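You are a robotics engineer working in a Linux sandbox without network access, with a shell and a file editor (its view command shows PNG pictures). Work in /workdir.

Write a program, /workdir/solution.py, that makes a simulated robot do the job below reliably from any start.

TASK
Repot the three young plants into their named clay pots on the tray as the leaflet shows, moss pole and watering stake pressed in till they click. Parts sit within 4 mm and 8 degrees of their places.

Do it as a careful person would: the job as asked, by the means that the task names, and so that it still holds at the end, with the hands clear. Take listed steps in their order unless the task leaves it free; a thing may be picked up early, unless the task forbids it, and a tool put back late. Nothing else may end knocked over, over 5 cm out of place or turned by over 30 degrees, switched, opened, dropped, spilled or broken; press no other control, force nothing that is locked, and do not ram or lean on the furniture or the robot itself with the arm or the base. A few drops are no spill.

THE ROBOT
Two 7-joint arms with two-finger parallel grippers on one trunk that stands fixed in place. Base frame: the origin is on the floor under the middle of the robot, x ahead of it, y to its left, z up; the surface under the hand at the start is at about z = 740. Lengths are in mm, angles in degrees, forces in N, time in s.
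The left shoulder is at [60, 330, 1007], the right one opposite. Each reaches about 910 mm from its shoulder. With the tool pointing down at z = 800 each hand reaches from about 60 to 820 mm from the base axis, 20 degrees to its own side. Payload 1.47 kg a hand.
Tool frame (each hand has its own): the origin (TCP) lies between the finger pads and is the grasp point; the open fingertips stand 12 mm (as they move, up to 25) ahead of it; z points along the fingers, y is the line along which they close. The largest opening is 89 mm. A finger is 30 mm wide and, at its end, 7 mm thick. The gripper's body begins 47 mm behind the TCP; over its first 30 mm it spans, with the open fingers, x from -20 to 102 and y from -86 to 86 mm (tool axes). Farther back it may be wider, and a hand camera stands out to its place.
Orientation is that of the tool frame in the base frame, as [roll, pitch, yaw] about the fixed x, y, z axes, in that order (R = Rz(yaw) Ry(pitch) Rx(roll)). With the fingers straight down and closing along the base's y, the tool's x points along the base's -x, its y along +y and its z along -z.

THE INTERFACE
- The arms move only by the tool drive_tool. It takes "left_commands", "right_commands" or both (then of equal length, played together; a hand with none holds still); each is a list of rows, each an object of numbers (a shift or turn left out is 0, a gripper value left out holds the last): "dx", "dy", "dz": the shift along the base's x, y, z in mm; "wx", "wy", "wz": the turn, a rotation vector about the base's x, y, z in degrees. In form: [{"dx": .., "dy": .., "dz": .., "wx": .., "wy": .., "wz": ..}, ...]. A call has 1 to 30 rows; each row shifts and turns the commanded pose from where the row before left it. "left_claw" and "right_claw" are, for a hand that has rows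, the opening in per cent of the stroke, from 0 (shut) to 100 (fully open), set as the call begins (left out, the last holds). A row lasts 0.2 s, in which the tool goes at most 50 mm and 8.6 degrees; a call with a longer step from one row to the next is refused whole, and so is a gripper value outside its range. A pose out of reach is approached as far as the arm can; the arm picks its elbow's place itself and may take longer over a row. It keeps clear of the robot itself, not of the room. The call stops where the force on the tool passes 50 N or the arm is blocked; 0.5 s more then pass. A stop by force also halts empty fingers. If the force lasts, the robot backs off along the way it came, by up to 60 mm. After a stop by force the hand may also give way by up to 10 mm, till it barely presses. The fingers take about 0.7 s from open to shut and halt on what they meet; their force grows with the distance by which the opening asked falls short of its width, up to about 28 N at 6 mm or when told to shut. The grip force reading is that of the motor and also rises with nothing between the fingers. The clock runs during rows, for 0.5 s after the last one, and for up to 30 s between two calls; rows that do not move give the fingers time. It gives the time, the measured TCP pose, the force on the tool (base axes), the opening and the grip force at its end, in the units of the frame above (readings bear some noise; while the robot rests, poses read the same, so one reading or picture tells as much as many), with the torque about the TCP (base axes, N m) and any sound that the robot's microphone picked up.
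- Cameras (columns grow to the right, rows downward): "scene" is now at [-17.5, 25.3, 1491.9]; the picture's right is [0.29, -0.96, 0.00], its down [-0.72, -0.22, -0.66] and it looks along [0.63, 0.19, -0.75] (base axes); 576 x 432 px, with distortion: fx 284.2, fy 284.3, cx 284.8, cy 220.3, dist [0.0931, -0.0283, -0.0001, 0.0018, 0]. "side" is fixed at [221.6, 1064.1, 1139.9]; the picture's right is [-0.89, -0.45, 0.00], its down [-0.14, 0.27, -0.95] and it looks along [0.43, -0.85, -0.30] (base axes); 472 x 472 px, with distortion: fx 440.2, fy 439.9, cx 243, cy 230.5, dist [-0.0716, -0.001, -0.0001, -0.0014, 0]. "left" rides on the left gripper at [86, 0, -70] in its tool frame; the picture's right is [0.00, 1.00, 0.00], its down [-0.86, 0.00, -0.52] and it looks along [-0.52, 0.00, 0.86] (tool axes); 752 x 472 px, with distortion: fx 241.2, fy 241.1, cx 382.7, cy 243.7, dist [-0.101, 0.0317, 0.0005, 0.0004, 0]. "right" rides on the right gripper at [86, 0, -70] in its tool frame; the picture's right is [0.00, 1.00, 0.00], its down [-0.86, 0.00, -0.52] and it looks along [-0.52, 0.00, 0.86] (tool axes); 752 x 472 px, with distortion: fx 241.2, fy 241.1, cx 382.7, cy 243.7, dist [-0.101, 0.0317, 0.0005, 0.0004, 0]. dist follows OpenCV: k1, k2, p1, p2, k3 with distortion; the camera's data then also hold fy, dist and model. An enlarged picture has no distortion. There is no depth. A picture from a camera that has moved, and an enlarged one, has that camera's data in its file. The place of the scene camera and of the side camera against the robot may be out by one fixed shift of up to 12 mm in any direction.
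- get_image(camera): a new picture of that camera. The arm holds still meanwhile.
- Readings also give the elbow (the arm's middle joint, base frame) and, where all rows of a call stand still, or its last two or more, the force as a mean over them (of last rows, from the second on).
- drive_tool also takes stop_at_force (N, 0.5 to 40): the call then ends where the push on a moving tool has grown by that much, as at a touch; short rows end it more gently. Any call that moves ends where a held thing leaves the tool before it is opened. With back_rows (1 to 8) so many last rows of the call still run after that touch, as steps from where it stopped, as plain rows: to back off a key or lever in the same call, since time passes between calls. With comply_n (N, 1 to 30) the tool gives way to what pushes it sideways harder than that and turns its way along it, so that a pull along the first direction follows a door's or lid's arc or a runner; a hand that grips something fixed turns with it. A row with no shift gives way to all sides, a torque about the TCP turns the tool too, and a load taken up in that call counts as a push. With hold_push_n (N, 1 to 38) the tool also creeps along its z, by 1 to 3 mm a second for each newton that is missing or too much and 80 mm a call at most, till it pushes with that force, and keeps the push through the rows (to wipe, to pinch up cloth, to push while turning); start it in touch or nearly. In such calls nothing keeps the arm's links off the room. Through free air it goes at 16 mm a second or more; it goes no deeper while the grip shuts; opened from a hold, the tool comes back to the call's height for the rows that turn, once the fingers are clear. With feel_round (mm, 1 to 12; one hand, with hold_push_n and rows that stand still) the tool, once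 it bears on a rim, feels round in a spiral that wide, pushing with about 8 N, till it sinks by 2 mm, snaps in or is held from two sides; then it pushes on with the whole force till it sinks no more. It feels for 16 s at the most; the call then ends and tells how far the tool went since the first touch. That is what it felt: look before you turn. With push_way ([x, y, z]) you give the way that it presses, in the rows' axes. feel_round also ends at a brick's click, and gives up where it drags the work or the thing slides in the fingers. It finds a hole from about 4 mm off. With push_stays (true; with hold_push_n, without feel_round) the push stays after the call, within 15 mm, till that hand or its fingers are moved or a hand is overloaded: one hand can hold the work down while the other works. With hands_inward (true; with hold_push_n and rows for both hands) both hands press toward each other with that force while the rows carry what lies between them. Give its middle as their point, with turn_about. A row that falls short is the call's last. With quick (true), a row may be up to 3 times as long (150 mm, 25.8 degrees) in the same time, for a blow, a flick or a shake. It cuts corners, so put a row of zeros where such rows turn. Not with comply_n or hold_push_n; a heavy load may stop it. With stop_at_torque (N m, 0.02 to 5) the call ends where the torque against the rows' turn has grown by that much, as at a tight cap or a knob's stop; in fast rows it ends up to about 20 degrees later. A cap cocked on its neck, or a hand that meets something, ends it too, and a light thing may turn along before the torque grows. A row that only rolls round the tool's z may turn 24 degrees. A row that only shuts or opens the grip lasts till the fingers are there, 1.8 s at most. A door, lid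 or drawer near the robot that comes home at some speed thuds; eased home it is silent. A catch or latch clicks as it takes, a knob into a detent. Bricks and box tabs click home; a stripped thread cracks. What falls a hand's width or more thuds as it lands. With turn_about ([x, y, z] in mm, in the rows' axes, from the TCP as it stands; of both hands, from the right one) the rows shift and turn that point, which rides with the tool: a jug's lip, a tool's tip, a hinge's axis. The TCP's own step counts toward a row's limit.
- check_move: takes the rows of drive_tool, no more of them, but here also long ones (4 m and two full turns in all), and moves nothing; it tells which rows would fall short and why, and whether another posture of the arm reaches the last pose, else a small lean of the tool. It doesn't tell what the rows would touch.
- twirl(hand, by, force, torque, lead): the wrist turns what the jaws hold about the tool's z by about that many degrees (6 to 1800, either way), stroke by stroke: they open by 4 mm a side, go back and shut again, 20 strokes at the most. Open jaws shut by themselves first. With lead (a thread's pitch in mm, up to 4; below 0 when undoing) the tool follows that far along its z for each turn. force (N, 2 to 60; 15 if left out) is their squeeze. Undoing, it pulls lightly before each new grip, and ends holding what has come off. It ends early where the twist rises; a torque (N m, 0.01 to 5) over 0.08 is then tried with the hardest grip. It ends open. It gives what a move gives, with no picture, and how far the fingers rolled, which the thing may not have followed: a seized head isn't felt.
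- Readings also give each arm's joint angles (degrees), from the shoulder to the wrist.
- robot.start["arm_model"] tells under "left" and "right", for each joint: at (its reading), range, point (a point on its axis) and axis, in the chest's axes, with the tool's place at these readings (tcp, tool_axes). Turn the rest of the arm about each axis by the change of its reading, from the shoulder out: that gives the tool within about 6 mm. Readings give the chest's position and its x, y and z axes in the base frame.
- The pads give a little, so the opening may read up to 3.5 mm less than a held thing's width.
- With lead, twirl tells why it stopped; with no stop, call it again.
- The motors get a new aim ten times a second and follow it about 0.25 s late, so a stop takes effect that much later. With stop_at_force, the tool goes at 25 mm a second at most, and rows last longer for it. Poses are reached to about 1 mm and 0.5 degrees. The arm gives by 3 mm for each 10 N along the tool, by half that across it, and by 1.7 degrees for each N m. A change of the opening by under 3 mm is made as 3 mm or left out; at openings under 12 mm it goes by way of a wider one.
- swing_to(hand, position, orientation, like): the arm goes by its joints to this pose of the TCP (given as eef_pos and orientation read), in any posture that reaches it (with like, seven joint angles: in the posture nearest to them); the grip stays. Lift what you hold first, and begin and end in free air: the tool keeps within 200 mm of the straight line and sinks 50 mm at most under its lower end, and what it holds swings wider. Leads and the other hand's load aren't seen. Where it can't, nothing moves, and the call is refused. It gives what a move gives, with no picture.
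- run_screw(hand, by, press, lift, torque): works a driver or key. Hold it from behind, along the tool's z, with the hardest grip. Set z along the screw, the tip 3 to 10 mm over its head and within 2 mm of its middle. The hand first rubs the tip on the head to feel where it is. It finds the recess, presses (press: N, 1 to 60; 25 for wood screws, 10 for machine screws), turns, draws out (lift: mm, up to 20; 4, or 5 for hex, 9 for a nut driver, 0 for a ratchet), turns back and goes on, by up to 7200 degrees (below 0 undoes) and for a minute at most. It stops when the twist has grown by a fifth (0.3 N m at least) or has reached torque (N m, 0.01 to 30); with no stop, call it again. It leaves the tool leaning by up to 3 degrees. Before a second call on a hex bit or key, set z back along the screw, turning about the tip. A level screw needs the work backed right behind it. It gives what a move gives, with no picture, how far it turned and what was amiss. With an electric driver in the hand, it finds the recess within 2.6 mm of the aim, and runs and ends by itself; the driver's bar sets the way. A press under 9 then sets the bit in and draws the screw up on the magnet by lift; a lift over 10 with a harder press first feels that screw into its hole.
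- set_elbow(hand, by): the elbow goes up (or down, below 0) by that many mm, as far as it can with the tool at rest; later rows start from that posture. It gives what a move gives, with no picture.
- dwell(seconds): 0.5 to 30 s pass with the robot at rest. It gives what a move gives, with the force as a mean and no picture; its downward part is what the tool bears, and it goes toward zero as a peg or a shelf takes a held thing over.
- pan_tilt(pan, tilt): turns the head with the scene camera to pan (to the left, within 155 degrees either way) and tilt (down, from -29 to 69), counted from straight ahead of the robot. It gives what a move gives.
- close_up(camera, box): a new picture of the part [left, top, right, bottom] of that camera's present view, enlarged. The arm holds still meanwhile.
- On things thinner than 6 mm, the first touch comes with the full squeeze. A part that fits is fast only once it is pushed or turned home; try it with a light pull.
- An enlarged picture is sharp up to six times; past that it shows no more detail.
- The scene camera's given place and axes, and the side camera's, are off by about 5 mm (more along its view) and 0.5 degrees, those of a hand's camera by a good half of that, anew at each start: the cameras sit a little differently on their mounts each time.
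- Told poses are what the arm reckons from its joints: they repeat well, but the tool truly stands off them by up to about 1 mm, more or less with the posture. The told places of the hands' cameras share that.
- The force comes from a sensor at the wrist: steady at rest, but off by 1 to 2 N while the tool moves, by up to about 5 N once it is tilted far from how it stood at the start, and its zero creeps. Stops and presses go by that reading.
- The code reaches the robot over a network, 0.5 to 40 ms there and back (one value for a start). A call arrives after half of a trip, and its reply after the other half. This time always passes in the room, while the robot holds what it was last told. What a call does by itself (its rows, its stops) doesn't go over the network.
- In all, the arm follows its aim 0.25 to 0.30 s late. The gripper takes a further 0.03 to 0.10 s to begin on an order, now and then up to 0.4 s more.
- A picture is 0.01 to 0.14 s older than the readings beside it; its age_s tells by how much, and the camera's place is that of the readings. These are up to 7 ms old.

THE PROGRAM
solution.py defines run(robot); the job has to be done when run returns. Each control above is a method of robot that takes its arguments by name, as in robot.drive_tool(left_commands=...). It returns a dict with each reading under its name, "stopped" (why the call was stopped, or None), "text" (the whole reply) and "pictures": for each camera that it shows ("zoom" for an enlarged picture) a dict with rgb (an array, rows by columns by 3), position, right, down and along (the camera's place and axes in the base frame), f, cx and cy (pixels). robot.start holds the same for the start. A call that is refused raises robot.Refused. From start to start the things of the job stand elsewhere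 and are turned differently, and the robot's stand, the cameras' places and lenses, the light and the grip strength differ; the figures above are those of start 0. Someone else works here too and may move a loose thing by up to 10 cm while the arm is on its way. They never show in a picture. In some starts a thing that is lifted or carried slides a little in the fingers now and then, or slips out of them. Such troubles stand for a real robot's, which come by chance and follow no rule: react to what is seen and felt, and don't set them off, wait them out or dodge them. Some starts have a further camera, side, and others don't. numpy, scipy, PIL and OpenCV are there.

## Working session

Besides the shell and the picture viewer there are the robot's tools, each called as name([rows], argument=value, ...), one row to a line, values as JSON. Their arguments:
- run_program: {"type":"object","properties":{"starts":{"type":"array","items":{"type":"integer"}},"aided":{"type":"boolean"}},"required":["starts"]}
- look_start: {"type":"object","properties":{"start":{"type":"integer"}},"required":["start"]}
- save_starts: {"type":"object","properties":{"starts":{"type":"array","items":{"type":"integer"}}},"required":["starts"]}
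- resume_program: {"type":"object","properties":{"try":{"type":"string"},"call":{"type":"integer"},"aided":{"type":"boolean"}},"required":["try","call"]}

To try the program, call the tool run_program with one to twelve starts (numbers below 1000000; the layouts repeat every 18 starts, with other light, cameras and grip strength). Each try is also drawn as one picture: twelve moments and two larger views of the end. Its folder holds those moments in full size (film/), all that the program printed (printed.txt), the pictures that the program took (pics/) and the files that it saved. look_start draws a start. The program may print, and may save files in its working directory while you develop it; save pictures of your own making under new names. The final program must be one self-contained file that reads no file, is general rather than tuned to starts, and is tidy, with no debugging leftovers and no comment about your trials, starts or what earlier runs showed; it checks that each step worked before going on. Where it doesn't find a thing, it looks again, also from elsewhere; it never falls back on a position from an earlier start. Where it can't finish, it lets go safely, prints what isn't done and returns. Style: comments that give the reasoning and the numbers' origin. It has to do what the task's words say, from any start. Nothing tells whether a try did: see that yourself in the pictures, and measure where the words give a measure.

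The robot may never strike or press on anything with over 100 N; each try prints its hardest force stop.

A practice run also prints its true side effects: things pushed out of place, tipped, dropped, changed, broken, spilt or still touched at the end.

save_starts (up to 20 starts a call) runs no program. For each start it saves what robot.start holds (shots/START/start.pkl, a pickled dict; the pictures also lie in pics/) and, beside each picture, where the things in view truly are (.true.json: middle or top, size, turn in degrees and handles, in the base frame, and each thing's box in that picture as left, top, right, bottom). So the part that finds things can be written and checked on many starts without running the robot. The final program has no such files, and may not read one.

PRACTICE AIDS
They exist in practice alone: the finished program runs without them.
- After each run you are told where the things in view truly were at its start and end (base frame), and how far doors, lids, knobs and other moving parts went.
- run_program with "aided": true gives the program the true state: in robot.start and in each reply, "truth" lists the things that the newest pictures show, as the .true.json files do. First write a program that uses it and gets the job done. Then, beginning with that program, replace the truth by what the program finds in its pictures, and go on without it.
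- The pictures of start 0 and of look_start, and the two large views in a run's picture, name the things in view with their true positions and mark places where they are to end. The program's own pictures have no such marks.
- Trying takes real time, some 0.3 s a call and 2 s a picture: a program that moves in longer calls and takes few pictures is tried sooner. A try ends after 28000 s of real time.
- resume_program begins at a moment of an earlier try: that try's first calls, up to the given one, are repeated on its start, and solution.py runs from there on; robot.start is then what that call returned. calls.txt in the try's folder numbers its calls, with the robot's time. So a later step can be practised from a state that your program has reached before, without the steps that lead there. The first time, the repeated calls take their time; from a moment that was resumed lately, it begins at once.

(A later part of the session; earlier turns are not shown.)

```bash
cd /workdir && cat src/50_things.py
```

```text
# ---------------------------------------------------------------- the parts
# Sizes are measured on close pictures. Each part's frame stands at the middle of its foot.

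BENCH = 740.0


def lathe(profile, centre=(0, 0), spacing=4.0):
    """Surface points of a profile [(radius, z), ...] turned about the vertical."""
    steps = [np.linspace(a, b, int(norm(np.subtract(a, b)) / spacing) + 2)[:-1] for a, b in zip(profile, profile[1:])]
    return np.vstack([ring(r, z, int(2 * np.pi * r / spacing) + 1, centre) for r, z in np.vstack(steps + [profile[-1:]])])


def sheet(corner, edge_a, edge_b, spacing=5.0):
    a, b = (np.linspace(0, 1, int(norm(edge) / spacing) + 2) for edge in (edge_a, edge_b))
    return (np.array(corner, float) + a[:, None, None] * np.array(edge_a) + b[None, :, None] * np.array(edge_b)).reshape(-1, 3)


def walls(length, width, height, spacing=5.0):
    corners = np.array([(1, 1, 0), (-1, 1, 0), (-1, -1, 0), (1, -1, 0), (1, 1, 0)]) * (length / 2, width / 2, 0)
    return np.vstack([sheet(a, b - a, height * UP, spacing) for a, b in zip(corners, corners[1:])])


def slab(centre, length, width, height):
    top = sheet((-length / 2, -width / 2, height), (length, 0, 0), (0, width, 0), 14)
    return np.vstack([walls(length, width, height, 14), top]) + (*centre, BENCH)


def stalk(joints, radius=2.6):
    line = np.vstack([np.linspace(a, b, int(norm(np.subtract(a, b)) / 3) + 2) for a, b in zip(joints, joints[1:])])
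    return (line[:, None] + ring(radius, 0, 6)).reshape(-1, 3)


def leaf(base, tip, blade):
    """The two halves of a leaf's border, from its stalk to its tip. The blade gives one half in hundredths of the rib:
    along it, across it and out of its plane."""
    rib = np.subtract(tip, base)
    side = unit(np.cross(UP, rib))
    return [base + np.array(blade) / 100 @ np.array([rib, way * norm(rib) * side, np.cross(rib, side)]) for way in (1, -1)]


def leaf_surface(half):
    border = np.vstack([np.linspace(a, b, 3, endpoint=False) for a, b in zip(half, half[1:])])
    rib = half[-1] - half[0]
    feet = half[0] + np.clip((border - half[0]) @ rib / (rib @ rib) - 0.1, 0, 1)[:, None] * rib
    return np.linspace(feet, border, 7).reshape(-1, 3)


def leaf_edges(half):
    runs = np.diff(half, axis=0)
    outward = np.cross(unit(runs), unit(np.cross(half[:-1] - half[0], runs).sum(0)))
    return np.vstack([np.c_[half[:-1] + share * runs, unit(runs), outward, np.tile(GREEN, (len(runs), 1))]
                      for share in (0.12, 0.37, 0.63, 0.88)])


def first_hit(eye, points, triangles):
    """Where the ray from the eye to each point first meets a triangle, in parts of its length; inf where it meets none."""
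    corners = triangles - eye
    weights = np.einsum("tij,nj->nti", np.linalg.pinv(corners.transpose(0, 2, 1)), points - eye)
    return np.where((weights > 0).all(-1), 1 / np.maximum(weights.sum(-1), 1e-9), np.inf).min(1)


def as_balls(points, radius=2.0, grain=11.0):
    _, first = np.unique(np.round(points / grain), axis=0, return_index=True)
    return np.c_[points[first], np.full(len(first), radius)]


class Thing:
    """A part on the bench; T is its pose as last seen. A part that is carried also has: slack, how much wider
    than the grip the fingers stand on the way in and out; lifts, the rise that frees it on the bench and in
    a holder; turns, the yaws that look alike; guarded, the height over its place from which it is aimed; entry, the
    height at which it is past all that it could land on; drop, how far it has to fall. sure is the match from which
    it counts as seen, swivel how many degrees it may well turn in the fingers, noise how many millimetres its place
    there is seen amiss, and sunk how much of it a holder hides."""

    turns, round = (0.0,), False
    drop, guarded, entry, sure, swivel, noise, sunk = 0.0, 16.0, 5.5, 0.5, 0.2, 2.5, 0.0
    screens = np.zeros((0, 4))

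    def __init__(self, name, cloud):
        self.name, self.cloud, self.balls = name, cloud, as_balls(cloud)
        self.T, self.table = None, None

    @property
    def at(self):
        return self.T[:3, 3]

    def points(self):
        return apply(self.T, self.cloud)

    def outline(self, eye):
        """The edges that a camera at eye (in the part's frame) should see."""
        return np.vstack(self.edges(eye))

    def lift_at(self, T):
        """The straight rise that frees the part where it stands, at T."""
        return self.lifts[int(T[2, 3] > BENCH + 7)]

    def grip_table(self):
        """The tool's poses on the part, the width between the fingers, and how much each grip is disliked."""
        if self.table is None:
            self.table = [np.array(column, float) for column in zip(*self.grips())]
        return self.table

    def shun(self, k):
        """After trouble with a grip, another is tried first."""
        self.grip_table()[2][k] += 8


class Tray(Thing):
    """Its x runs to the right along the rings, as in the leaflet."""

    PITCH, FLOOR = 135.0, 4.0

    def __init__(self):
        rings = [lathe([(38, 4), (40, 12), (45, 12)], (k * self.PITCH, 0)) for k in (-1, 0, 1)]
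        super().__init__("tray", np.vstack([walls(410, 125, 20), *rings]))

    def edges(self, eye):
        rim, foot = box_edges(411.5, 126.5, 19, TEAL, 20), box_edges(405, 120, 2, TEAL, 20)
        return [rim[~facing(eye, rim, 0.15)], foot[facing(eye, foot, 0.15)],
                *(circle_edge(radius, 12, way * LIGHT, 24, (k * self.PITCH, 0))
                  for radius, way in ((45, 1), (40, -1)) for k in (-1, 0, 1))]

    def ring(self, k):
        return self.T @ pose((k * self.PITCH, 0, self.FLOOR))

    @staticmethod
    def bears(T, point):
        """Whether the point is over the floor of a tray at T."""
        return bool(np.all(np.abs(apply(inverse(T), point)[:2]) < (200, 60)))


class Pack(Thing):
    """Its x runs from the elephant ear's cup to the monstera's."""

    PITCH, FLOOR = 115.0, 8.0

    def __init__(self):
        cups = [lathe([(35, 4), (44, 68), (47.5, 71), (47, 75), (44, 75)], (k * self.PITCH, 0)) for k in (-1, 0, 1)]
        super().__init__("nursery pack", np.vstack([walls(322, 85, 4), *cups]))
        self.screens = np.array([(k * self.PITCH, 0, z, 41 + z / 10) for k in (-1, 0, 1) for z in (20, 45)])

    def edges(self, eye):
        rims = np.vstack([circle_edge(48, 74, -LIGHT, 32, (k * self.PITCH, 0)) for k in (-1, 0, 1)])
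        plate = box_edges(322, 85, 2, -LIGHT)
        return [rims[~facing(eye, rims, 0.13)], plate[facing(eye, plate, -0.15)]]

    def cup(self, k):
        return self.T @ pose((k * self.PITCH, 0, self.FLOOR))


class Block(Thing):
    """Its x runs from the stake's hole to the pole's."""

    def __init__(self):
        top = sheet((-52, -20, 38), np.array([104, 0, 0]), np.array([0, 40, 0]))
        super().__init__("cane block", np.vstack([walls(116, 60, 5), walls(104, 40, 38), top]))

    def edges(self, eye):
        top, base = box_edges(104, 44, 38, WARM, spacing=5), box_edges(116, 60, 3, WARM, spacing=5)
        return [top[~facing(eye, top, -0.2)], base[facing(eye, base, -0.2)]]

    def hole(self, k):
        return self.T @ pose((30 * k, 0, 6))


class Leaflet(Thing):
    """An A3 card that leans back on a stand; only its place matters. Its x runs to the right along its lower edge."""

    SLOPE = np.array([0.0, 134.0, 265.0])

    def __init__(self):
        super().__init__("leaflet", np.vstack([sheet((-212, 0, 0), (424, 0, 0), edge, 8) for edge in (self.SLOPE, (0, 193, 0))]))

    def edges(self, eye):
        sides = [line_edge((way * 210, 3, 6), (way * 210, 0, 0) + 0.4 * self.SLOPE, (way, 0, 0), LIGHT) for way in (1, -1)]
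        return [line_edge((-205, 0, 1), (205, 0, 1), (0, -1, 0), LIGHT, 40), *sides]


class Pot(Thing):
    """Too wide for the jaws, so it is pinched by its rim. Its two labels face its y and -y;
    their lettering reaches that many degrees to either side."""

    FLOOR, HEIGHT = 5.0, 101.0
    round, swivel = True, 3.0
    slack, lifts, turns = (22, 16), (35.0, 35.0), (0.0, 180.0)

    def __init__(self, name, lettering):
        self.lettering = lettering
        super().__init__(name, lathe([(0, 8), (31, 8), (48.7, 100), (53, 101), (54.5, 98), (54, 82), (49, 81), (35.7, 0)]))

    def edges(self, eye):
        outer, foot = circle_edge(54.6, 99.4, ANY, 72), circle_edge(35.7, 0, ANY)
        return [outer[~facing(eye, outer, 0.1)], circle_edge(49, 100.6, -LIGHT, 72), foot[facing(eye, foot, 0.3)],
                flank_edges(eye, (37.3, 8), (45.3, 57), ANY)]

    def grips(self):
        """The pads lie along the wall, which leans by 10 degrees; about their normal the hand may tilt freely."""
        for azimuth in range(0, 360, 15):
            for tilt in (0, 15, -15, 30, -30, 45, -45):
                for roll in (0, 180):
                    axes = rot((1, 0, 0), -10) @ tool_axes(0, tilt, roll)
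                    yield upright(0, 0, 0, azimuth) @ pose((0, 49.4, 95), axes), 10, (tilt / 40) ** 2


class Disc(Thing):
    THICK = 8.0
    drop, entry, round = 28.0, 10.0, True
    slack, lifts, turns = (20, 7), (35.0, 90.0), np.arange(0.0, 360, 30)

    def __init__(self, name):
        super().__init__(name, lathe([(28, 0), (28, 8), (6, 8), (6, 28), (4, 31), (0, 31)], spacing=3.0))

    def edges(self, eye):
        top, foot = circle_edge(28, self.THICK, LIGHT), circle_edge(28, 2, LIGHT)
        return [top[~facing(eye, top)], foot[facing(eye, top)]]

    def grips(self):
        """The fingertips take the top 16 mm of the peg, or as much as leaves their corner 4 mm over the disc. As they reach
        only 52 mm into a pot, the disc has to fall the last bit."""
        for azimuth in range(0, 360, 30):
            for tilt in (0, 8, 16, 24, 40, 55, 65):
                for roll in (0, 180):
                    axes, beyond = tool_axes(azimuth, tilt, roll), tilt / 5.5
                    height = max(15, self.THICK + 4 - beyond * axes[2, 2] + 15 * abs(axes[2, 0]))
                    yield pose((0, 0, height), axes) @ pose((0, 0, beyond - tip_reach(12))), 12, (tilt / 30) ** 2


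class Plant(Thing):
    """A root ball with a stout stub to hold it by; the leaves lean toward its -y."""

    SOCKET, SEAT = (0.0, 22.0), 40.0
    # Toppled, it lies on the flank of its root ball, which flares by 9.2 degrees from a radius of 30 mm.
    FALLEN = pose((0, 0, 29.6), rot((0, 1, 0), 80.8))
    guarded, entry, sure, swivel, noise = 36.0, 16.0, 0.42, 3.0, 4.6
    slack, lifts = (22, 30), (40.0, 105.0)

    def __init__(self, name, stub, top, girths, blade, shoots, holds):
        self.stub, self.top, self.girths, self.holds = stub, top, girths, holds
        self.joints = [np.array(joints, float) for joints, _ in shoots]
        halves = [half for joints, tip in shoots for half in leaf(joints[-1], tip, blade)]
        self.borders = np.vstack([leaf_edges(half) for half in halves])
        self.leaves = np.vstack([leaf_surface(half) for half in halves])
        self.facets = np.array([(0.9 * half[0] + 0.1 * half[-1], a, b) for half in halves for a, b in zip(half, half[1:])])
        self.stalks = np.vstack([stalk(joints) for joints in self.joints])
        self.ball = lathe([(0, 0), (30, 0), (41, 68), (36, 74), (0, 76)])
        self.screens = as_balls(lathe([(5, 80), (5, top)], stub), 5.0, 7.0)
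        super().__init__(name, np.vstack([self.ball, lathe([(8.5, 72), (8.5, top), (0, top)], stub), self.leaves, self.stalks]))

    def edges(self, eye):
        soil, foot = circle_edge(41.3, 70.5, WARM, 64), circle_edge(29, 0, WARM, 24)
        bark = WARM if self.stub[1] > 0 else GREEN
        edges = [soil[facing(eye, soil, 0.16) == (eye[2] < 70)], foot[facing(eye, foot, 0.2) == (eye[2] > 0)],
                 flank_edges(eye, (30.2, 6), (39.2, 62), WARM),
                 flank_edges(eye, (self.girths[0], 84), (self.girths[0], self.top - 12), bark, 12, self.stub)]
        # A leaf that is seen edge-on shows its curl rather than its border.
        slant = np.sum(np.cross(self.borders[:, 3:6], self.borders[:, 6:9]) * unit(eye - self.borders[:, :3]), 1)
        edges.append(self.borders[np.abs(slant) > 0.25])
        if self.stub[1] < 0 and eye[2] > 90:
            edges += [circle_edge(radius, 76, way * LIGHT, 24, self.SOCKET) for radius, way in ((11, 1), (7.7, -1))]
        for joints in self.joints:
            for a, b in zip(joints, joints[1:]):
                side = self.girths[1] * unit(np.cross(b - a, eye - a))
                edges += [line_edge(a + d, b + d, unit(d), GREEN, int(norm(b - a) / 6) + 2)[1:] for d in (side, -side)]
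        return edges

    def outline(self, eye):
        """Leaves hide what is behind them, and green doesn't show against them."""
        edges = super().outline(eye)
        hit = first_hit(eye, edges[:, :3] + 2.5 * edges[:, 6:9], self.facets)
        return edges[hit > np.where((edges[:, 9:] == GREEN).all(1), 100, 1)]

    def grips(self):
        """The jaws are centred on all that comes between them, stalks included. The last grips, round the root ball,
        only serve to stand a fallen plant up."""
        core = np.vstack([self.stalks, lathe([(8.5, 72), (8.5, self.top)], self.stub, 1.5)])
        for azimuths, tilt, roll, height, beyond, lean, dislike in self.holds:
            for azimuth in azimuths:
                axes = rot(heading(azimuth), lean * np.sign(heading(azimuth)[0])) @ tool_axes(azimuth, tilt, roll)
                tool = pose((*self.stub, height), axes) @ pose((0, 0, beyond - 24))
                x, y, z = apply(inverse(tool), core).T
                y = y[(np.abs(x) < 15) & (np.abs(z + 3) < 27)]
                yield tool @ pose((0, (y.min() + y.max()) / 2, 0)), round(np.ptp(y)), dislike
        for azimuth in range(0, 360, 15):
            yield pose((0, 0, 36), tool_axes(azimuth, 70, 180)) @ pose((0, 0, -8)), 77, np.inf


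class Cane(Thing):
    """The moss pole or the watering stake: a peg of 32 mm under a body that is held near its top."""

    PEG = 32.0
    guarded, entry, swivel, noise, sunk = 44.0, 22.0, 2.5, 2.0, 30.0
    slack, turns, round = (26, 14), np.arange(0.0, 360, 15), True

    def __init__(self, name, body, lift):
        super().__init__(name, lathe([(0, 0), (5, 4), (5, self.PEG), *body, (0, body[-1][1])], spacing=3.0))
        self.body, (self.radius, self.length) = body, body[-1]
        self.lifts = (50.0, lift)

    def edges(self, eye):
        """Seen from the side, only the lower end tells how far off the cane is and how it leans."""
        top = circle_edge(self.radius + 0.25, self.length, WARM if eye[2] > self.length + 30 else ANY, 32)
        edges = [top[facing(eye, top) == (eye[2] < self.length)],
                 *(flank_edges(eye, a, b, WARM, int((b[1] - a[1]) / 5)) for a, b in zip(self.body, self.body[1:]))]
        if norm(eye[:2]) > 80:
            shoulder = circle_edge(*self.body[0], ANY, 48)
            edges += [shoulder[facing(eye, shoulder, 0.1)],
                      flank_edges(eye, (1, -3.5), (4.6, 7.5), ANY, 7), flank_edges(eye, (4.6, 9), (4.6, 22), ANY, 4)]
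        return edges + [circle_edge(10.5, self.length, -LIGHT, 32)] * bool(self.length < 150 < eye[2])

    def grips(self):
        """The camera should be well to the side, from where it sees the peg."""
        for azimuth in range(0, 360, 15):
            for tilt in (0, 15, 30, 45, 60, 75):
                for roll in (0, 180):
                    tool = pose((0, 0, self.length - 14), tool_axes(azimuth, tilt, roll)) @ pose((0, 0, -5))
                    yield tool, round(2 * self.radius), (tilt / 60) ** 2 + 3 * (norm((tool @ MOUNT)[:2, 3]) < 90)


def make_plants():
    """Each plant: its stub's place and top, the radii of stub and stalks, the leaf's blade, the shoots and the holds.
    A shoot is its stalk's bends and its leaf's tip, triangulated from pictures. A hold is a way for the fingers between
    the stalks: azimuths, tilt, roll, height, how far the tips pass the stub, lean, and dislike."""
    return [Plant("monstera", (0, -8), 133, (8.1, 1.8),
                  [(-4, 1, 5), (-20, 7, 2), (-29, 21, 2), (-21, 36, 4), (-8, 43, 3), (11, 46, 1), (36, 45, 4),
                   (65, 32, 2), (100, 0, 0)],
                  [([(-3.5, -13.5, 86), (-10.5, -16, 97), (-16, -19, 110), (-19.5, -22.6, 130), (-22.3, -27, 166)],
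                    (-40, -42.5, 126)),
                   ([(3.5, -13.5, 86), (10.5, -16, 97), (16, -19, 110), (19.5, -22.6, 130), (22.3, -27, 175.5)],
                    (40, -42.5, 135.5)),
                   ([(0, -14, 86), (0, -19, 110), (0, -24, 140), (0, -30.2, 211.4)], (0, -58.2, 162.8))],
                  [((2,), 84, 180, 105, 14, 4.5, 1), ((178,), 80, 180, 106, 14, 4.5, 2),
                   ((44,), 85, 180, 110, 11, 7, 0.5), ((130,), 84, 180, 111, 11, 7, 0), ((-43,), 60, 180, 105, 12, 5, 0),
                   ((43,), 75, 180, 101, 10, 7, 0.5), ((-90,), 45, 180, 114, -0.5, 0, 0)]),
            Plant("money tree", (0, 8), 146, (8.8, 1.55),
                  [(-3, 1, 7), (-21, 28, 1), (-16, 52, -9), (3, 72, -18), (15, 58, -7), (19, 46, 2), (38, 57, -1), (62, 59, -6),
                   (58, 37, 3), (48, 18, 10), (72, 12, 6), (100, 0, 0)],
                  [([(0, 1.5, 129), (-6, -2.6, 135), (-13.5, -9, 148), (-21.5, -18.5, 179.5)], (-44, -46.8, 170.5)),
                   ([(0, 1.5, 129), (6, -2.6, 135), (13, -8, 148), (21.5, -18.5, 189.5)], (44, -46.8, 181)),
                   ([(0, 1.5, 129), (0, -6, 148), (0, -14.5, 175), (0, -26, 212.5)], (0, -62.4, 204))],
                  [(range(-180, 1, 15), 60, 180, 106, 14, 0, 0), (range(-180, 180, 15), 75, 180, 105, 12, 0, 0),
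                   (range(-135, -44, 15), 40, 0, 104, 12, 0, 1), (range(-180, 180, 15), 85, 180, 107, 12, 0, 0.5)]),
            Plant("elephant ear", (0, -12), 124, (9.7, 2.8),
                  [(-6, 2, 0), (-19, 4, 2), (-30, 12, 1), (-35, 23, 1), (-25, 38, 1), (-13, 45, 0), (8, 48, 0), (32, 47, 1),
                   (59, 35, 0), (100, 0, 0)],
                  [([(-1, -21, 82), (-4, -23.6, 110), (-6.4, -28, 140), (-8.3, -34.5, 185), (-10.7, -39.5, 229.8)],
                    (-18.1, -57.8, 168.2)),
                   ([(1, -22, 82), (8, -24.5, 110), (13.3, -27.5, 140), (18.1, -34.8, 184.5)], (29, -48.6, 135.3))],
                  [((-81,), 30, 0, 102, 13, 0, 0.5), ((-81,), 45, 0, 104, 11, 0, 0),
                   ((-81,), 60, 180, 105, 11, 0, 0), ((-81,), 75, 180, 106, 10, 0, 0),
                   ((-22,), 72, 180, 108, 13, 4.5, 0.5), ((-3,), 77, 180, 108, 15, 4.5, 0.5),
                   ((99,), 85, 180, 104, 13, 0, 12)])]
```

```bash
cd /workdir && cat log_tail.py carry_tail.py t84.py; cut -c1-200 runs/050_start114/log.txt | head -80
```

```text
import pickle, time, traceback
def lean_of(T): return np.degrees(np.arccos(np.clip(T[2, 2], -1, 1)))
LOG=[]; CALLS=[]; OUT=open('log.txt','w')
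def say(*a): print(*a,file=OUT,flush=True)
NAMES=['tray','pack','block','terracotta w','cream w','slate w','disc','disc','disc','monstera','money','ear','pole','stake']
class Spy:
    def __init__(s,r): s.r=r; s.start=r.start; s.Refused=r.Refused; s.truth=r.start.get('truth'); s.job=None
    def __getattr__(s,n):
        def f(**k):
            r=getattr(s.r,n)(**k); s.truth=r.get('truth'); j=s.job
            CALLS.append(dict(name=n,args={a:b for a,b in k.items() if 'commands' not in a},hand=[a[0] for a in k if 'commands' in a],**{a:b for a,b in r.items() if a not in('pictures','truth')}))
            if n in('get_image','close_up'):
                LOG.append(dict(tag=TAG[0],cam=k['camera'],call=len(CALLS),thing=j.move and j.bench.things.index(j.move.thing),pic=list(r['pictures'].values())[0],truth=r.get('truth') or [],state={a:b for a,b in j.state.items() if a not in('pictures','truth')},belief=[t.T for t in j.bench.things],load=[(h.load and j.bench.things.index(h.load),h.hold,h.gape) for h in j.hands]))
            h=[l for l in r['text'].split('\n') if l.startswith('heard')]
            if h: say('   HEARD',h,len(CALLS))
            if r.get('stopped') and 'as was asked' not in r['stopped']: say('   STOP',len(CALLS),r['stopped'][:150])
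            return r
        return f
TAG=['']
def true_pose(thing):
    j=SPY.job; k=j.bench.things.index(thing)
    c=[t for t in SPY.truth or [] if k<14 and NAMES[k] in t['name'] and 'cedar' not in t['name']]
    if not c or thing.T is None: return ''
    t=min(c,key=lambda t:norm(np.array(t['centre'][:2])-thing.at[:2]))
    T=upright(*t['centre'][:2],t['foot_top_z'][0],t['yaw'])@pose((0,9.2*isinstance(thing,Plant),0))
    per=360/len(thing.turns) if k>2 else 180
    return 'err %s y%d%s'%((thing.at-T[:3,3]).round().astype(int),round(wrap(yaw_of(thing.T)-t['yaw'],per)) if k<12 else 0,' TILT %s'%t['tilt'] if t['tilt']>1 else '')
def wrapm(cls,name,before=None,after=None):
    g=getattr(cls,name); static=isinstance(cls.__dict__[name],staticmethod)
    def f(*a,**k):
        c=before(*a,**k) if before else None
        r=g(*a,**k)
        if after: after(r,c,*a,**k)
        return r
    setattr(cls,name,staticmethod(f) if static else f)
def tag(t): return lambda *a,**k:TAG.__setitem__(0,t)
def head(): return 'c%d t%d'%(len(CALLS),SPY.job.state['t'])
def pk(j,m):
    g=m.grip; say('---',m.thing.name,m.hand.name,'az %d tilt %d %s'%(bearing(g[:3,2]),180-lean_of(g),'t' if g[2,0]>0 else ''),'final' if m.final else 'STOPOVER %s'%m.target[:2,3],head())
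wrapm(Job,'grasp',pk)
wrapm(Job,'straighten',lambda j,p:say('### straighten',p.name,round(j.bench.skew(p),1),true_pose(p)),lambda r,c,j,p:say('### after',round(j.bench.skew(p),1)))
wrapm(Job,'pick',None,lambda r,c,j,m:say('  lifted',head(),'op',m.hand.opening,'gf',m.hand.reading('grasp_force')))
wrapm(Eyes,'find',lambda e,h,t,s:TAG.__setitem__(0,{15:'entry',6:'grasp',10:'out'}[s]))
wrapm(Eyes,'watch',lambda e,h,o:(TAG.__setitem__(0,'near'),h.hold)[1],lambda r,c,e,h,o:say('    load m %.2f'%LAST[0].match,('SLID %s %s'%((h.hold-c)[:3,3].round(1),turn_between(c,h.hold).round(1))) if norm((h.hold-c)[:3,3])>1.5 or norm(turn_between(c,h.hold))>.1 else '',true_pose(h.load)))
_track=track
def track(v,t,h):
    f=_track(v,t,h); LAST[:]=[f,h]; return f
LAST=[]
wrapm(Eyes,'has_slid',tag('lift'),lambda r,c,e,h,t:say('    lift p%d'%(len(LOG)-1),'SLID!' if r else '','m %.2f/%d'%(LAST[0].match,LAST[0].count),(LAST[0].T-LAST[1])[:3,3].round(1),turn_between(LAST[1],LAST[0].T).round(0)))
wrapm(Eyes,'check',lambda e,v,t,*a:t.T,lambda r,c,e,v,t,*a:say('   ',TAG[0],'p%d'%(len(LOG)-1),t.name[:12],'ev',r,'moved',(t.T-c)[:2,3].round(1),'y%.0f'%wrap(yaw_of(t.T)-yaw_of(c)),true_pose(t)))
wrapm(Eyes,'survey',lambda e:(TAG.__setitem__(0,'over'),say('=== survey',head())),lambda r,c,e:say('  ',head(),'open',[e.bench.things.index(t) for t in e.job.open_parts()],'skew',[round(float(e.bench.skew(p)),1) for p in e.bench.plants],[true_pose(p) for p in e.bench.plants],[t.at[:2].round().astype(int).tolist() for t in e.bench.things]))
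wrapm(Eyes,'read_labels',lambda e:(TAG.__setitem__(0,'label'),[p.T for p in e.bench.pots],len(e.unread))[1:],lambda r,c,e:c[1] and say('=== labels',head(),[round(wrap(yaw_of(p.T)-yaw_of(T),180)) for p,T in zip(e.bench.pots,c[0])],[round(wrap(yaw_of(p.T)-yaw_of(e.bench.tray.T),180)) for p in e.bench.pots],'unread',len(e.unread)))
def fl(r,c,h,goal,force,step=5.):
    if r or step<=3: say('    feel',force,'stop' if r else 'free','short',(h.tool-goal)[:3,3].round(1),'F',h.reading('contact_force'),'c%d'%len(CALLS))
wrapm(Hand,'feel',None,fl)
_ti=Trouble.__init__
def ti(s,*a): _ti(s,*a); say('!!! TROUBLE',*a,head())
Trouble.__init__=ti
_ji=Job.__init__
def ji(s,r): SPY.job=s; _ji(s,r)
Job.__init__=ji
_run=run
def run(robot):
    global SPY
    SPY=Spy(robot)
    try: _run(SPY)
    except Exception: traceback.print_exc(file=OUT); print(traceback.format_exc()[-400:])
    say('END',head(),'cpu',round(time.process_time()))
    pickle.dump(dict(start=robot.start,data=LOG,calls=CALLS),open('data.pkl','wb')); OUT.close()

_carry=Job.carry; NC=[0]
def carry(j,m):
    try: _carry(j,m)
    except Trouble as e:
        if 'no free way' in str(e):
            NC[0]+=1; h=m.hand
            pickle.dump(dict(start=j.robot.start,state={a:b for a,b in j.state.items() if a not in('pictures','truth')},belief=[t.T for t in j.bench.things],hand=j.hands.index(h),hold=h.hold,thing=j.bench.things.index(m.thing),k=m.k,source=m.source,target=m.target,way_in=m.way_in,way_out=m.way_out,descent=m.descent[2],top=m.descent[0],planned=PLANNED.get(m)),open('carry%d.pkl'%NC[0],'wb'))
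        raise
Job.carry=carry
PLANNED={}
wrapm(Job,'grasp',lambda j,m:PLANNED.__setitem__(m,m.source))
from t10 import *
D=pickle.load(open('runs/048_start105/data.pkl','rb'))
d=[d for d in D['data'] if d['call']>523][0]
f=Fake(15); j=Job(f); b=j.bench
for t,T in zip(b.things,d['belief']): t.T=T
m=b.plants[0]; print(m.T[:3,3],yaw_of(m.T),b.is_home(m,30,180),b.home(m)[1][:3,3])
P=Planner(b,m); print(len(P.spots))
print([ (k,round(P.access(k,m.T,False)[0],1)) for k in P.usual])
ms=P.moves(j.ready_hands(),m.T,P.spots[::2],20); print(len(ms),[(round(c),describe(x)) for c,x in ms[:5]])
for c,x in ms[:3]: print(P.turnable(x),P.rehearsed(x),P.rehearsed(x,.5),x.descent is not None)
m.shun(2); P=Planner(b,m); t0=time.time(); print([describe(x) for x in P.chain(j.ready_hands(),m.T,P.spots[::2],0,np.inf,20)],time.time()-t0)
=== survey c0 t0
   c13 t21 open [3, 4, 5, 6, 7, 8, 11, 10, 9, 12, 13] skew [96.4, 96.4, -13.6] ['err [ 1 -1  0] y1', 'err [1 0 0] y1', 'err [ 2 -2  0] y1'] [[710, 132], [568, -177], [560, -39], [710, 436], [440, 460]
=== labels c19 t35 [-9, -84, 45] [81, 6, -45] unread 0
--- terracotta pot left az -165 tilt 9 t final c19 t35
    entry p7 terracotta p ev 142 moved [-1.   2.8] y-0 err [0 2 0] y1
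    grasp p8 terracotta p ev 139 moved [-0.1 -0.7] y0 err [0 1 0] y1
    lift p9  m 0.98/132 [ 0.3  0.3 -0.6] [-0.  0. -2.]
  lifted c31 t63 op 10.8 gf 28.0
    near p10 tray ev 130 moved [0.  1.9] y-0 err [2 1 0] y0
    load m 0.95  err [-1  2  1] y0
    feel 4.0 stop short [ 0.3 -0.2  8.8] F [-0.1  0.3 -2.4] c36
    out p11 terracotta p ev 142 moved [0.8 0.3] y-0 err [1 0 0] y1
--- cream pot left az -152 tilt 17 t final c40 t76
    entry p13 cream pot ev 139 moved [-1.7  1. ] y-0 err [0 0 0] y0
    grasp p14 cream pot ev 132 moved [0.1 0. ] y0 err [0 0 0] y0
    lift p15  m 0.76/128 [ 2.6  1.7 -0.8] [-1.  0. -4.]
  lifted c51 t92 op 11.5 gf 27.4
    near p16 tray ev 126 moved [-1.2 -1.9] y-0 err [ 1 -1  0] y0
    load m 0.81 SLID [ 2.9  1.6 -1. ] [-0.9  0.3 -3.5] err [-1 -1  3] y0 TILT 2
    feel 4.0 stop short [ 0.8  0.6 10. ] F [ 0.1  0.  -2.2] c57
    out p17 cream pot ev 139 moved [-0.9 -0.7] y-0 err [0 0 0] y0
--- slate pot left az -150 tilt 9 t final c63 t109
    entry p19 slate pot ev 144 moved [-1.   1.3] y-0 err [0 0 0] y-1
    grasp p20 slate pot ev 137 moved [-0.1  0.3] y0 err [0 1 0] y-1
    lift p21  m 0.87/132 [ 0.2  0.1 -0.5] [ 0.  0. -3.]
  lifted c73 t126 op 11.3 gf 27.9
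    near p22 tray ev 52 moved [0.2 1.2] y0 err [1 0 0] y0
    load m 0.95  err [0 0 3] y-1
    feel 4.0 stop short [-0.1 -0.1  9.6] F [ 0.2 -0.1 -2. ] c80
    out p23 slate pot ev 142 moved [0.1 0.6] y-0 err [2 1 0] y-1
=== labels c92 t150 [0, 0, 1] [0, 0, 1] unread 0
--- drain disc for the terracotta pot left az 0 tilt 0  final c92 t150
    entry p29 drain disc f ev 48 moved [-2.6  3.2] y0 err [0 0 0] y0
    grasp p30 drain disc f ev 35 moved [-1.2  2.2] y-3 err [-2  3  0] y-3
    lift p31  m 0.83/36 [-0.   0.1 -0.3] [-0.  0.  0.]
  lifted c104 t174 op 12.0 gf 27.7
    near p32 terracotta p ev 107 moved [-0.3 -0.2] y-0 err [1 0 0] y1
    load m 0.83 SLID [ 3.4  0.2 -1.1] [-0. -0.  0.] err [1 0 1] y-3
    near p33 terracotta p ev 118 moved [-0.3 -0.1] y-0 err [1 0 0] y1
    load m 1.00  err [1 0 3] y1
    feel 4.0 free short [-0.2  0.3 -0.1] F [0.1 0.6 0.1] c113
    out p34 drain disc f ev 31 moved [-0.2  0.3] y-3 err [0 1 0] y0
--- drain disc for the cream pot left az 0 tilt 0  final c116 t191
    entry p35 drain disc f ev 48 moved [-0.7  3.1] y-0 err [0 0 0] y0
    grasp p36 drain disc f ev 35 moved [0.2 0.8] y0 err [1 1 0] y0
    lift p37  m 0.86/37 [ 0.9  0.  -1.2] [-0. -0.  0.]
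  lifted c129 t212 op 12.0 gf 27.6
    near p38 cream pot ev 109 moved [0.3 0.4] y0 err [0 0 0] y0
    load m 0.77  err [1 0 1] y0
    near p39 cream pot ev 117 moved [0.2 0.1] y0 err [0 0 0] y0
    load m 0.94  err [0 1 1] y0
    feel 4.0 free short [-0.6  0.1 -0.8] F [0.  0.2 0.2] c137
    out p40 drain disc f ev 29 moved [ 0.3 -0.5] y-0 err [1 0 0] y0
!!! TROUBLE no grip found for the drain disc for the slate pot c140 t229
=== survey c140 t229
!!! TROUBLE not to be found: drain disc for the slate pot c167 t281
=== survey c167 t281
   c179 t326 open [8, 11, 10, 9, 12, 13] skew [96.5, 96.5, -13.5] ['err [ 1 -1  0] y1', 'err [1 0 0] y1', 'err [ 2 -2  0] y1'] [[709, 133], [568, -177], [560, -39], [711, 268], [709, 132], [710, -2], 
!!! TROUBLE no grip found for the drain disc for the slate pot c179 t326
=== survey c179 t326
   c190 t354 open [8, 11, 10, 9, 12, 13] skew [96.5, 96.5, -13.5] ['err [ 1 -1  0] y1', 'err [1 0 0] y1', 'err [ 2 -2  0] y1'] [[709, 133], [568, -177], [560, -39], [711, 268], [709, 132], [710, -2], 
!!! TROUBLE no grip found for the drain disc for the slate pot c190 t354
END c191 t368 cpu 102
```

```bash
cd /workdir && cat t10.py | head -80; cat src/76_survey.py src/78_eyes.py
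```

```text
from fake import *
import dev
G=dev.Job.__init__.__globals__
def describe(m):
    z=m.grip[:3,2]; return '%s%d/%d'%(m.hand.name[0].upper(),round(bearing(z)),round(np.degrees(np.arccos(-z[2]))))
class FakeSurvey:
    def __init__(s,b,v): s.b=b; s.views=v; s.old={t:t.T for t in b.things}
    def missing(s):
        if s.b.tray.T is None: fill(s.b,truth(N))
        s.seen={t:t.T for t in s.b.things}
        if s.b.is_home(s.b.canes[1]) and not DONE:
            DONE.append(1)
            for p in s.b.plants: s.seen[p]=p.T@upright(0,0,0,7)
        return []
DONE=[]
_g=Job.straighten
def st(s,p):
    _g(s,p); print(' turn',p.name[:4],describe(s.move) if abs(s.bench.skew(p))<1 else 'FAILED',end=';')
Job.straighten=st
G['Survey']=FakeSurvey
Eyes.look=lambda s,h:(None,None); Eyes.is_perched=lambda *a:False; Eyes.has_slid=Eyes.find=Eyes.watch=lambda *a:None
def rl(s):
    if s.unread: s.job.park_both(); s.unread.clear()
Eyes.read_labels=rl
Hand.opening=property(lambda h:h.gape if h.gape else h.rig.move.width)
_feel=Hand.feel
def feel(h,goal,force,step=5.):
    if 1<step<=3 and h.load is not None:
        if step==3 and not h.load.drop*h.rig.move.final: goal=shifted(goal,9*UP)
        if step==3: _feel(h,goal,force,step)
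        else: h.clicked=True
        return True
    return _feel(h,goal,force,step)
Hand.feel=feel
_put=Job.put
def put(s,move):
    t=move.thing; print(' ',t.name[:4],describe(move),'' if move.final else 'STOP',end=';'); _put(s,move)
Job.put=put
if __name__=='__main__':
  for N in map(int,sys.argv[1:]):
    DONE.clear(); print('start',N,end=''); T0=time.process_time(); f=Fake(N); run(f); print('   cpu',round(time.process_time()-T0),'t',round(f.t),flush=True)


class Survey:
    """Finds every part afresh in pictures from overhead. What stands as it did keeps its pose, which was taken from closer."""

    MIDDLE, SPAN = upright(610, 150, BENCH), (310, 570)

    def __init__(self, bench, views):
        self.bench, self.views = bench, views
        self.old, self.seen = {thing: thing.T for thing in bench.things}, {}
        self.riders = [thing for thing in bench.things if thing.T is not None and bench.tray.T is not None
                       and thing is not bench.tray and Tray.bears(bench.tray.T, thing.at)]

    def others(self, thing):
        """Parts of the same kind are left out: at their old places they would hide the very thing that is sought."""
        return [other for other in self.bench.things if type(other) is not type(thing)]

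    def near(self, thing, T, guess):
        """Within what fits from overhead are off by: 6.5 mm, 10 among the leaves on the tray, and 12 degrees for a plant,
        2 for the long parts."""
        period, angle = (360, 12) if isinstance(thing, Plant) else (180, 180 if thing.round else 2)
        distance = 10 if thing in self.riders else 6.5
        return (guess is not None and norm((T - guess)[:3, 3]) < distance
                and abs(wrap(norm(turn_between(T, guess)), period)) < angle)

    def take(self, thing, T, *guesses):
        self.seen[thing] = T
        thing.T = None if T is None else next((guess for guess in (self.old[thing], *guesses) if self.near(thing, T, guess)), T)

    def find_one(self, thing, around, span, turn, count=3):
        fixes = hunt(self.views, thing, self.others(thing), around, span, turn, count, [self.old[thing]])
        self.take(thing, fixes[0].T if fixes else None)

    def grounded(self, T):
        return upright(*T[:2, 3], BENCH + Tray.FLOOR * Tray.bears(self.bench.tray.T, T[:3, 3]), yaw_of(T))

    def name_pots(self):
        """A pot that stands where one stood is that one; the rest go by their colours."""
        pots = self.bench.pots
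        places = sorted((self.grounded(pot.T) for pot in pots), key=lambda T: -warmth(self.views, T))
        order = max(permutations(places), key=lambda order: sum(self.near(pot, T, self.old[pot]) for pot, T in zip(pots, order)))
        for pot, T in zip(pots, order):
            self.take(pot, T)

    def find_among(self, things, holders):
        """Each thing is tried where it was, at its home and in the holders; the best matches are served first.
        A plant that is in none of these may have been turned there, or stand or lie anywhere on the bench."""
        places = {thing: [T for T in (self.old[thing], self.bench.home(thing)[1], *holders) if T is not None] for thing in things}
        found = {}
        for turn in (12, 180):
            trials = []
            for thing in things:
                if thing not in found:
                    others = self.others(thing)
                    fixes = [locate(self.views, thing, T, others, 10, turn)
                             for T in places[thing] if turn < 180 or not is_fallen(T)]
                    if turn == 180 and isinstance(thing, Plant):
                        fixes += hunt(self.views, thing, others, self.MIDDLE, self.SPAN, turn)
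                        fixes += hunt_fallen(self.views, thing, others, self.MIDDLE, self.SPAN)
                    trials += [(thing, fix) for fix in fixes if fix.match > thing.sure]
            for thing, fix in sorted(trials, key=lambda trial: -merit(trial[1])):
                if thing not in found and all(norm((fix.T - T)[:2, 3]) > 30 for T in found.values()):
                    found[thing] = fix.T
        for thing in things:
            self.take(thing, found.get(thing), *places[thing])

    def find_discs(self):
        """A disc that was seen in its pot from close by is taken to be there still. The others are shared out from
        left to right."""
        discs, loose = self.bench.discs, []
        others = self.others(discs[0])
        for disc in discs:
            fix, old = locate(self.views, disc, self.bench.home(disc)[1], others, 5), self.old[disc]
            if is_disc(self.views, fix) or old is not None and old[2, 3] > BENCH + 7:
                self.take(disc, self.bench.home(disc)[1])
            else:
                loose.append(disc)
        fixes = hunt(self.views, discs[0], others, self.MIDDLE, self.SPAN, 0, 6, [disc.T for disc in loose]) if loose else []
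        poses = [self.grounded(upright(*fix.T[:3, 3], slots(self.views, fix.T)[0])) for fix in fixes
                 if is_disc(self.views, fix) and all(norm((fix.T - pot.T)[:2, 3]) > 40 for pot in self.bench.pots)][:len(loose)]
        for disc, T in zip(loose, sorted(poses, key=lambda T: -T[1, 3]) + [None] * 3):
            self.take(disc, T)

    def missing(self):
        """Does the search, and gives the parts that it didn't find. Later stages need the earlier ones."""
        bench, pots = self.bench, self.bench.pots
        fixes = hunt(self.views, pots[0], self.others(pots[0]), self.MIDDLE, self.SPAN, 0, 5, [pot.T for pot in pots])
        for pot, T in zip(pots, [fix.T for fix in fixes] + [None] * 3):
            pot.T = T
        self.find_one(bench.pack, upright(650, -100, BENCH), (250, 330), 90)
        self.find_one(bench.block, self.MIDDLE, self.SPAN, 90, 6)
        self.find_one(bench.tray, upright(700, 150, BENCH, -90), (200, 350), 35)
        self.find_one(bench.leaflet, upright(840, 300, BENCH, -90), (80, 250), 20)
        missing = [thing for thing in (*pots, bench.pack, bench.block, bench.tray, bench.leaflet) if thing.T is None]
        if missing:
            return missing
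        for thing in self.riders:
            self.old[thing] = bench.tray.T @ inverse(self.old[bench.tray]) @ self.old[thing]
        self.old[bench.tray] = bench.tray.T
        self.name_pots()
        self.find_among(bench.plants, [bench.pack.cup(k) @ upright(0, 0, 0, turn) for k in (-1, 0, 1) for turn in (0, 180)])
        if all(plant.T is not None for plant in bench.plants):
            self.find_among(bench.canes, [bench.block.hole(k) for k in (-1, 1)])
        self.find_discs()
        return [thing for thing in bench.things if thing.T is None]


class Eyes:
    """Takes the pictures, and keeps the model of the bench true to them."""

    # Where the hands look down from, as (hand, x, y); the second round only where something is missing.
    POSTS = (((0, 500, 450), (0, 500, 130), (1, 540, -150)), ((0, 450, 620), (0, 640, 290), (1, 640, 20), (1, 480, -330)))

    def __init__(self, job):
        self.job, self.robot, self.bench = job, job.robot, job.bench
        self.mounts = {hand: true_mount(job.state["pictures"][hand.name]) for hand in job.hands}
        self.faint, self.unread = set(), set()

    @staticmethod
    def picture(reply):
        return next(iter(reply["pictures"].values()))

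    def look(self, hand, load=None):
        """A new picture, with its camera placed in the base frame and in the tool's."""
        picture = self.picture(self.robot.get_image(camera=hand.name))
        mount, balls = self.mounts[hand], hand_balls(round(hand.opening))
        others = placed(inverse(hand.tool), screens_of(self.bench.things, load))[0]
        return View(picture, hand.tool @ mount, placed(hand.tool, balls)[0]), View(picture, mount, np.vstack([balls, others]))

    def survey(self):
        survey = Survey(self.bench, [])
        for posts in self.POSTS:
            for k, x, y in posts:
                hand = self.job.hands[k]
                # Leaning by 24 degrees, the hand has its camera look nearly straight down.
                self.job.lead(hand, hand.kinematics.postures(pose((x, y, 1150), tool_axes(0, 24, 180)))[0])
                hand.set_claw(Hand.STROKE)
                survey.views.append(self.look(hand)[0])
            missing = survey.missing()
            if not missing:
                break
        moved = {thing for thing in self.bench.things if thing.T is not survey.old[thing]}
        self.faint -= moved
        self.unread |= moved & set(self.bench.pots)
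        if missing:
            raise Trouble("not to be found: " + ", ".join(thing.name for thing in missing))
        # In their pots the plants stand apart, and their yaws show best from overhead. A cane goes round with its plant.
        for plant in self.bench.plants:
            if self.bench.is_home(plant, 15, 180):
                cane, plant.T = self.bench.cane_in(plant), upright(*plant.at, yaw_of(survey.seen[plant]))
                if cane:
                    cane.T = self.bench.home(cane)[1]

    def doubt_label(self, thing):
        """A plant that did not go in smoothly may have turned its pot."""
        if thing in self.bench.plants:
            self.unread.add(self.bench.home(thing)[0])

    def read_labels(self):
        """The head sees the collars from the side. Its place is known less well, so each pot is sought anew in its picture."""
        pots = [pot for pot in self.bench.pots if pot in self.unread]
        if not pots:
            return
        self.job.park_both()
        self.job.state = self.robot.pan_tilt(pan=12, tilt=48)
        whole = View(self.picture(self.robot.get_image(camera="scene")))
        size = np.array(whole.tone.shape[1::-1])
        for pot in pots:
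            middle = pot.at + Pot.HEIGHT / 2 * UP
            half = size * max(75 / whole.scale(middle) / size[1], 1 / 12)
            centre = np.clip(whole.pixels(middle), half, size - half)
            box = [int(edge) for edge in (*centre - half, *centre + half)]
            view = View(self.picture(self.robot.close_up(camera="scene", box=box)))
            fix = locate([view], pot, pot.T, self.bench.things, 42)
            if fix.match > 0.4:
                view.place = shifted(view.place, pot.at - fix.T[:3, 3])
                pot.T = upright(*pot.at, label_yaw(view, pot, self.bench.things))
                self.unread.remove(pot)

    def check(self, view, thing, span, enough, doubt=0.0):
        """Looks for a standing part round its last place, and corrects that: fully where enough edge points are in sight.
        A picture may err by 2.5 mm; the share doubt of that much is not believed. Gives the number of those points
        if the part is there, minus that if it is gone, and 0 if the picture doesn't tell."""
        fix = locate([view], thing, thing.T, self.bench.things, span, 3 if thing is self.bench.tray else 10)
        if fix.count < 25 or fix.match < thing.sure:
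            return -fix.count * (fix.count >= 25 and fix.match < 0.7 * thing.sure)
        if isinstance(thing, Cane) and fix.count < 100 and norm((view.eye - thing.at)[:2]) > 80:
            # Seen from the side with its foot hidden, its distance is a guess.
            return fix.count
        yaw, depth = slots([view], fix.T) if isinstance(thing, Disc) else (0, 0)
        seen = upright(*fix.T[:3, 3], yaw) if depth > 0.02 else fix.T
        change = np.linalg.norm(apply(seen, thing.cloud) - thing.points(), axis=1).mean()
        share = min((fix.count - 20) / (enough - 20), 1) * (1 - doubt * 2.5 / max(change, 2.5))
        thing.T = Leg(thing.T, seen, True).at([share])[0]
        return fix.count

    def first_alarm(self, thing):
        """An alarm is raised once. If the survey then finds the part where it was, it is merely hard to see from close by."""
        first = thing not in self.faint
        self.faint.add(thing)
        return first

    def miss(self, thing):
        if self.first_alarm(thing):
            raise Trouble(f"the {thing.name} is not where it was")

    def find(self, hand, thing, span):
        if self.check(self.look(hand)[0], thing, span, 30) < 0:
            self.miss(thing)

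    def seek(self, hand, move):
        """A part that has slipped is looked for under the hand, so that the hand's way out can lead round it."""
        thing, view = move.thing, self.look(hand)[0]
        below = upright(*thing.at[:2], BENCH, yaw_of(thing.T))
        places = ((below, 70), (move.source, 15), (shifted(move.target, -thing.drop * move.final * UP), 15))
        fix = max((locate([view], thing, T, self.bench.things, span, 40) for T, span in places), key=merit)
        seen = is_disc([view], fix) if isinstance(thing, Disc) else fix.match > thing.sure
        thing.T = fix.T if seen else below

    def is_perched(self, hand, pot):
        """A pot that has landed on the edge of its ring leans by 6 degrees, with its foot 4 mm aside and as much higher."""
        def fitted(T):
            for reaches in ((5, 3, 2), (2, 1.5)):
                T, share = fit_outline(sights_of([view], pot, T, self.bench.things), T, (4, 4, 0.5, 0.3, 0.3, 0), reaches)
            return Fix(T, share, None)

        view, seated = self.look(hand)[0], upright(*self.bench.home(pot)[1][:3, 3], yaw_of(pot.T))
        fixes = [fitted(nudged(seated, np.r_[4 * (way + UP), 6.3 * np.cross(way, UP)], seated[:3, 3])) for way in ring(1, 0, 8)]
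        best = max(fixes, key=lambda fix: fix.match)
        perched = best.match > max(fitted(seated).match + 0.1, pot.sure)
        pot.T = best.T if perched else pot.T
        return perched

    def has_slid(self, hand, thing):
        """Whether a part that was just lifted sits so badly that it had better be taken anew."""
        fix = track(self.look(hand, thing)[1], thing, hand.hold)
        if fix.count < 25 or fix.match > thing.sure and norm((fix.T - hand.hold)[:3, 3]) < 13:
            return False
        return self.first_alarm(thing)

    def watch(self, hand, holder):
        """Looks how the load sits in the fingers, and where its holder is. The load may hide most of that; then the tray
        vouches for it."""
        view, inner = self.look(hand, hand.load)
        fix = track(inner, hand.load, hand.hold)
        if isinstance(hand.load, Plant) and fix.count >= 25 and fix.match < 0.7 * hand.load.sure:
            hand.report_slide()
        if fix.match > hand.load.sure and fix.count >= 25:
            slid = norm((fix.T - hand.hold)[:3, 3]) > hand.load.noise or norm(turn_between(fix.T, hand.hold)) > 3
            # Of a change that may be mere noise, each picture adds a third of the shift between the pads.
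            hand.hold = fix.T if slid else shifted(hand.hold, (fix.T @ inverse(hand.hold))[:3, 3] / 3)
            hand.load.T = hand.tool @ hand.hold
        if holder is not None:
            evidence = self.check(view, holder, 12, 60, 0.25 if holder is self.bench.tray else 0.5)
            if -80 < evidence <= 0 and holder is not self.bench.tray:
                support = self.check(view, self.bench.tray, 12, 60, 1.0)
                evidence = support if support > 0 else evidence + support
            if evidence < -35:
                self.miss(holder)
```

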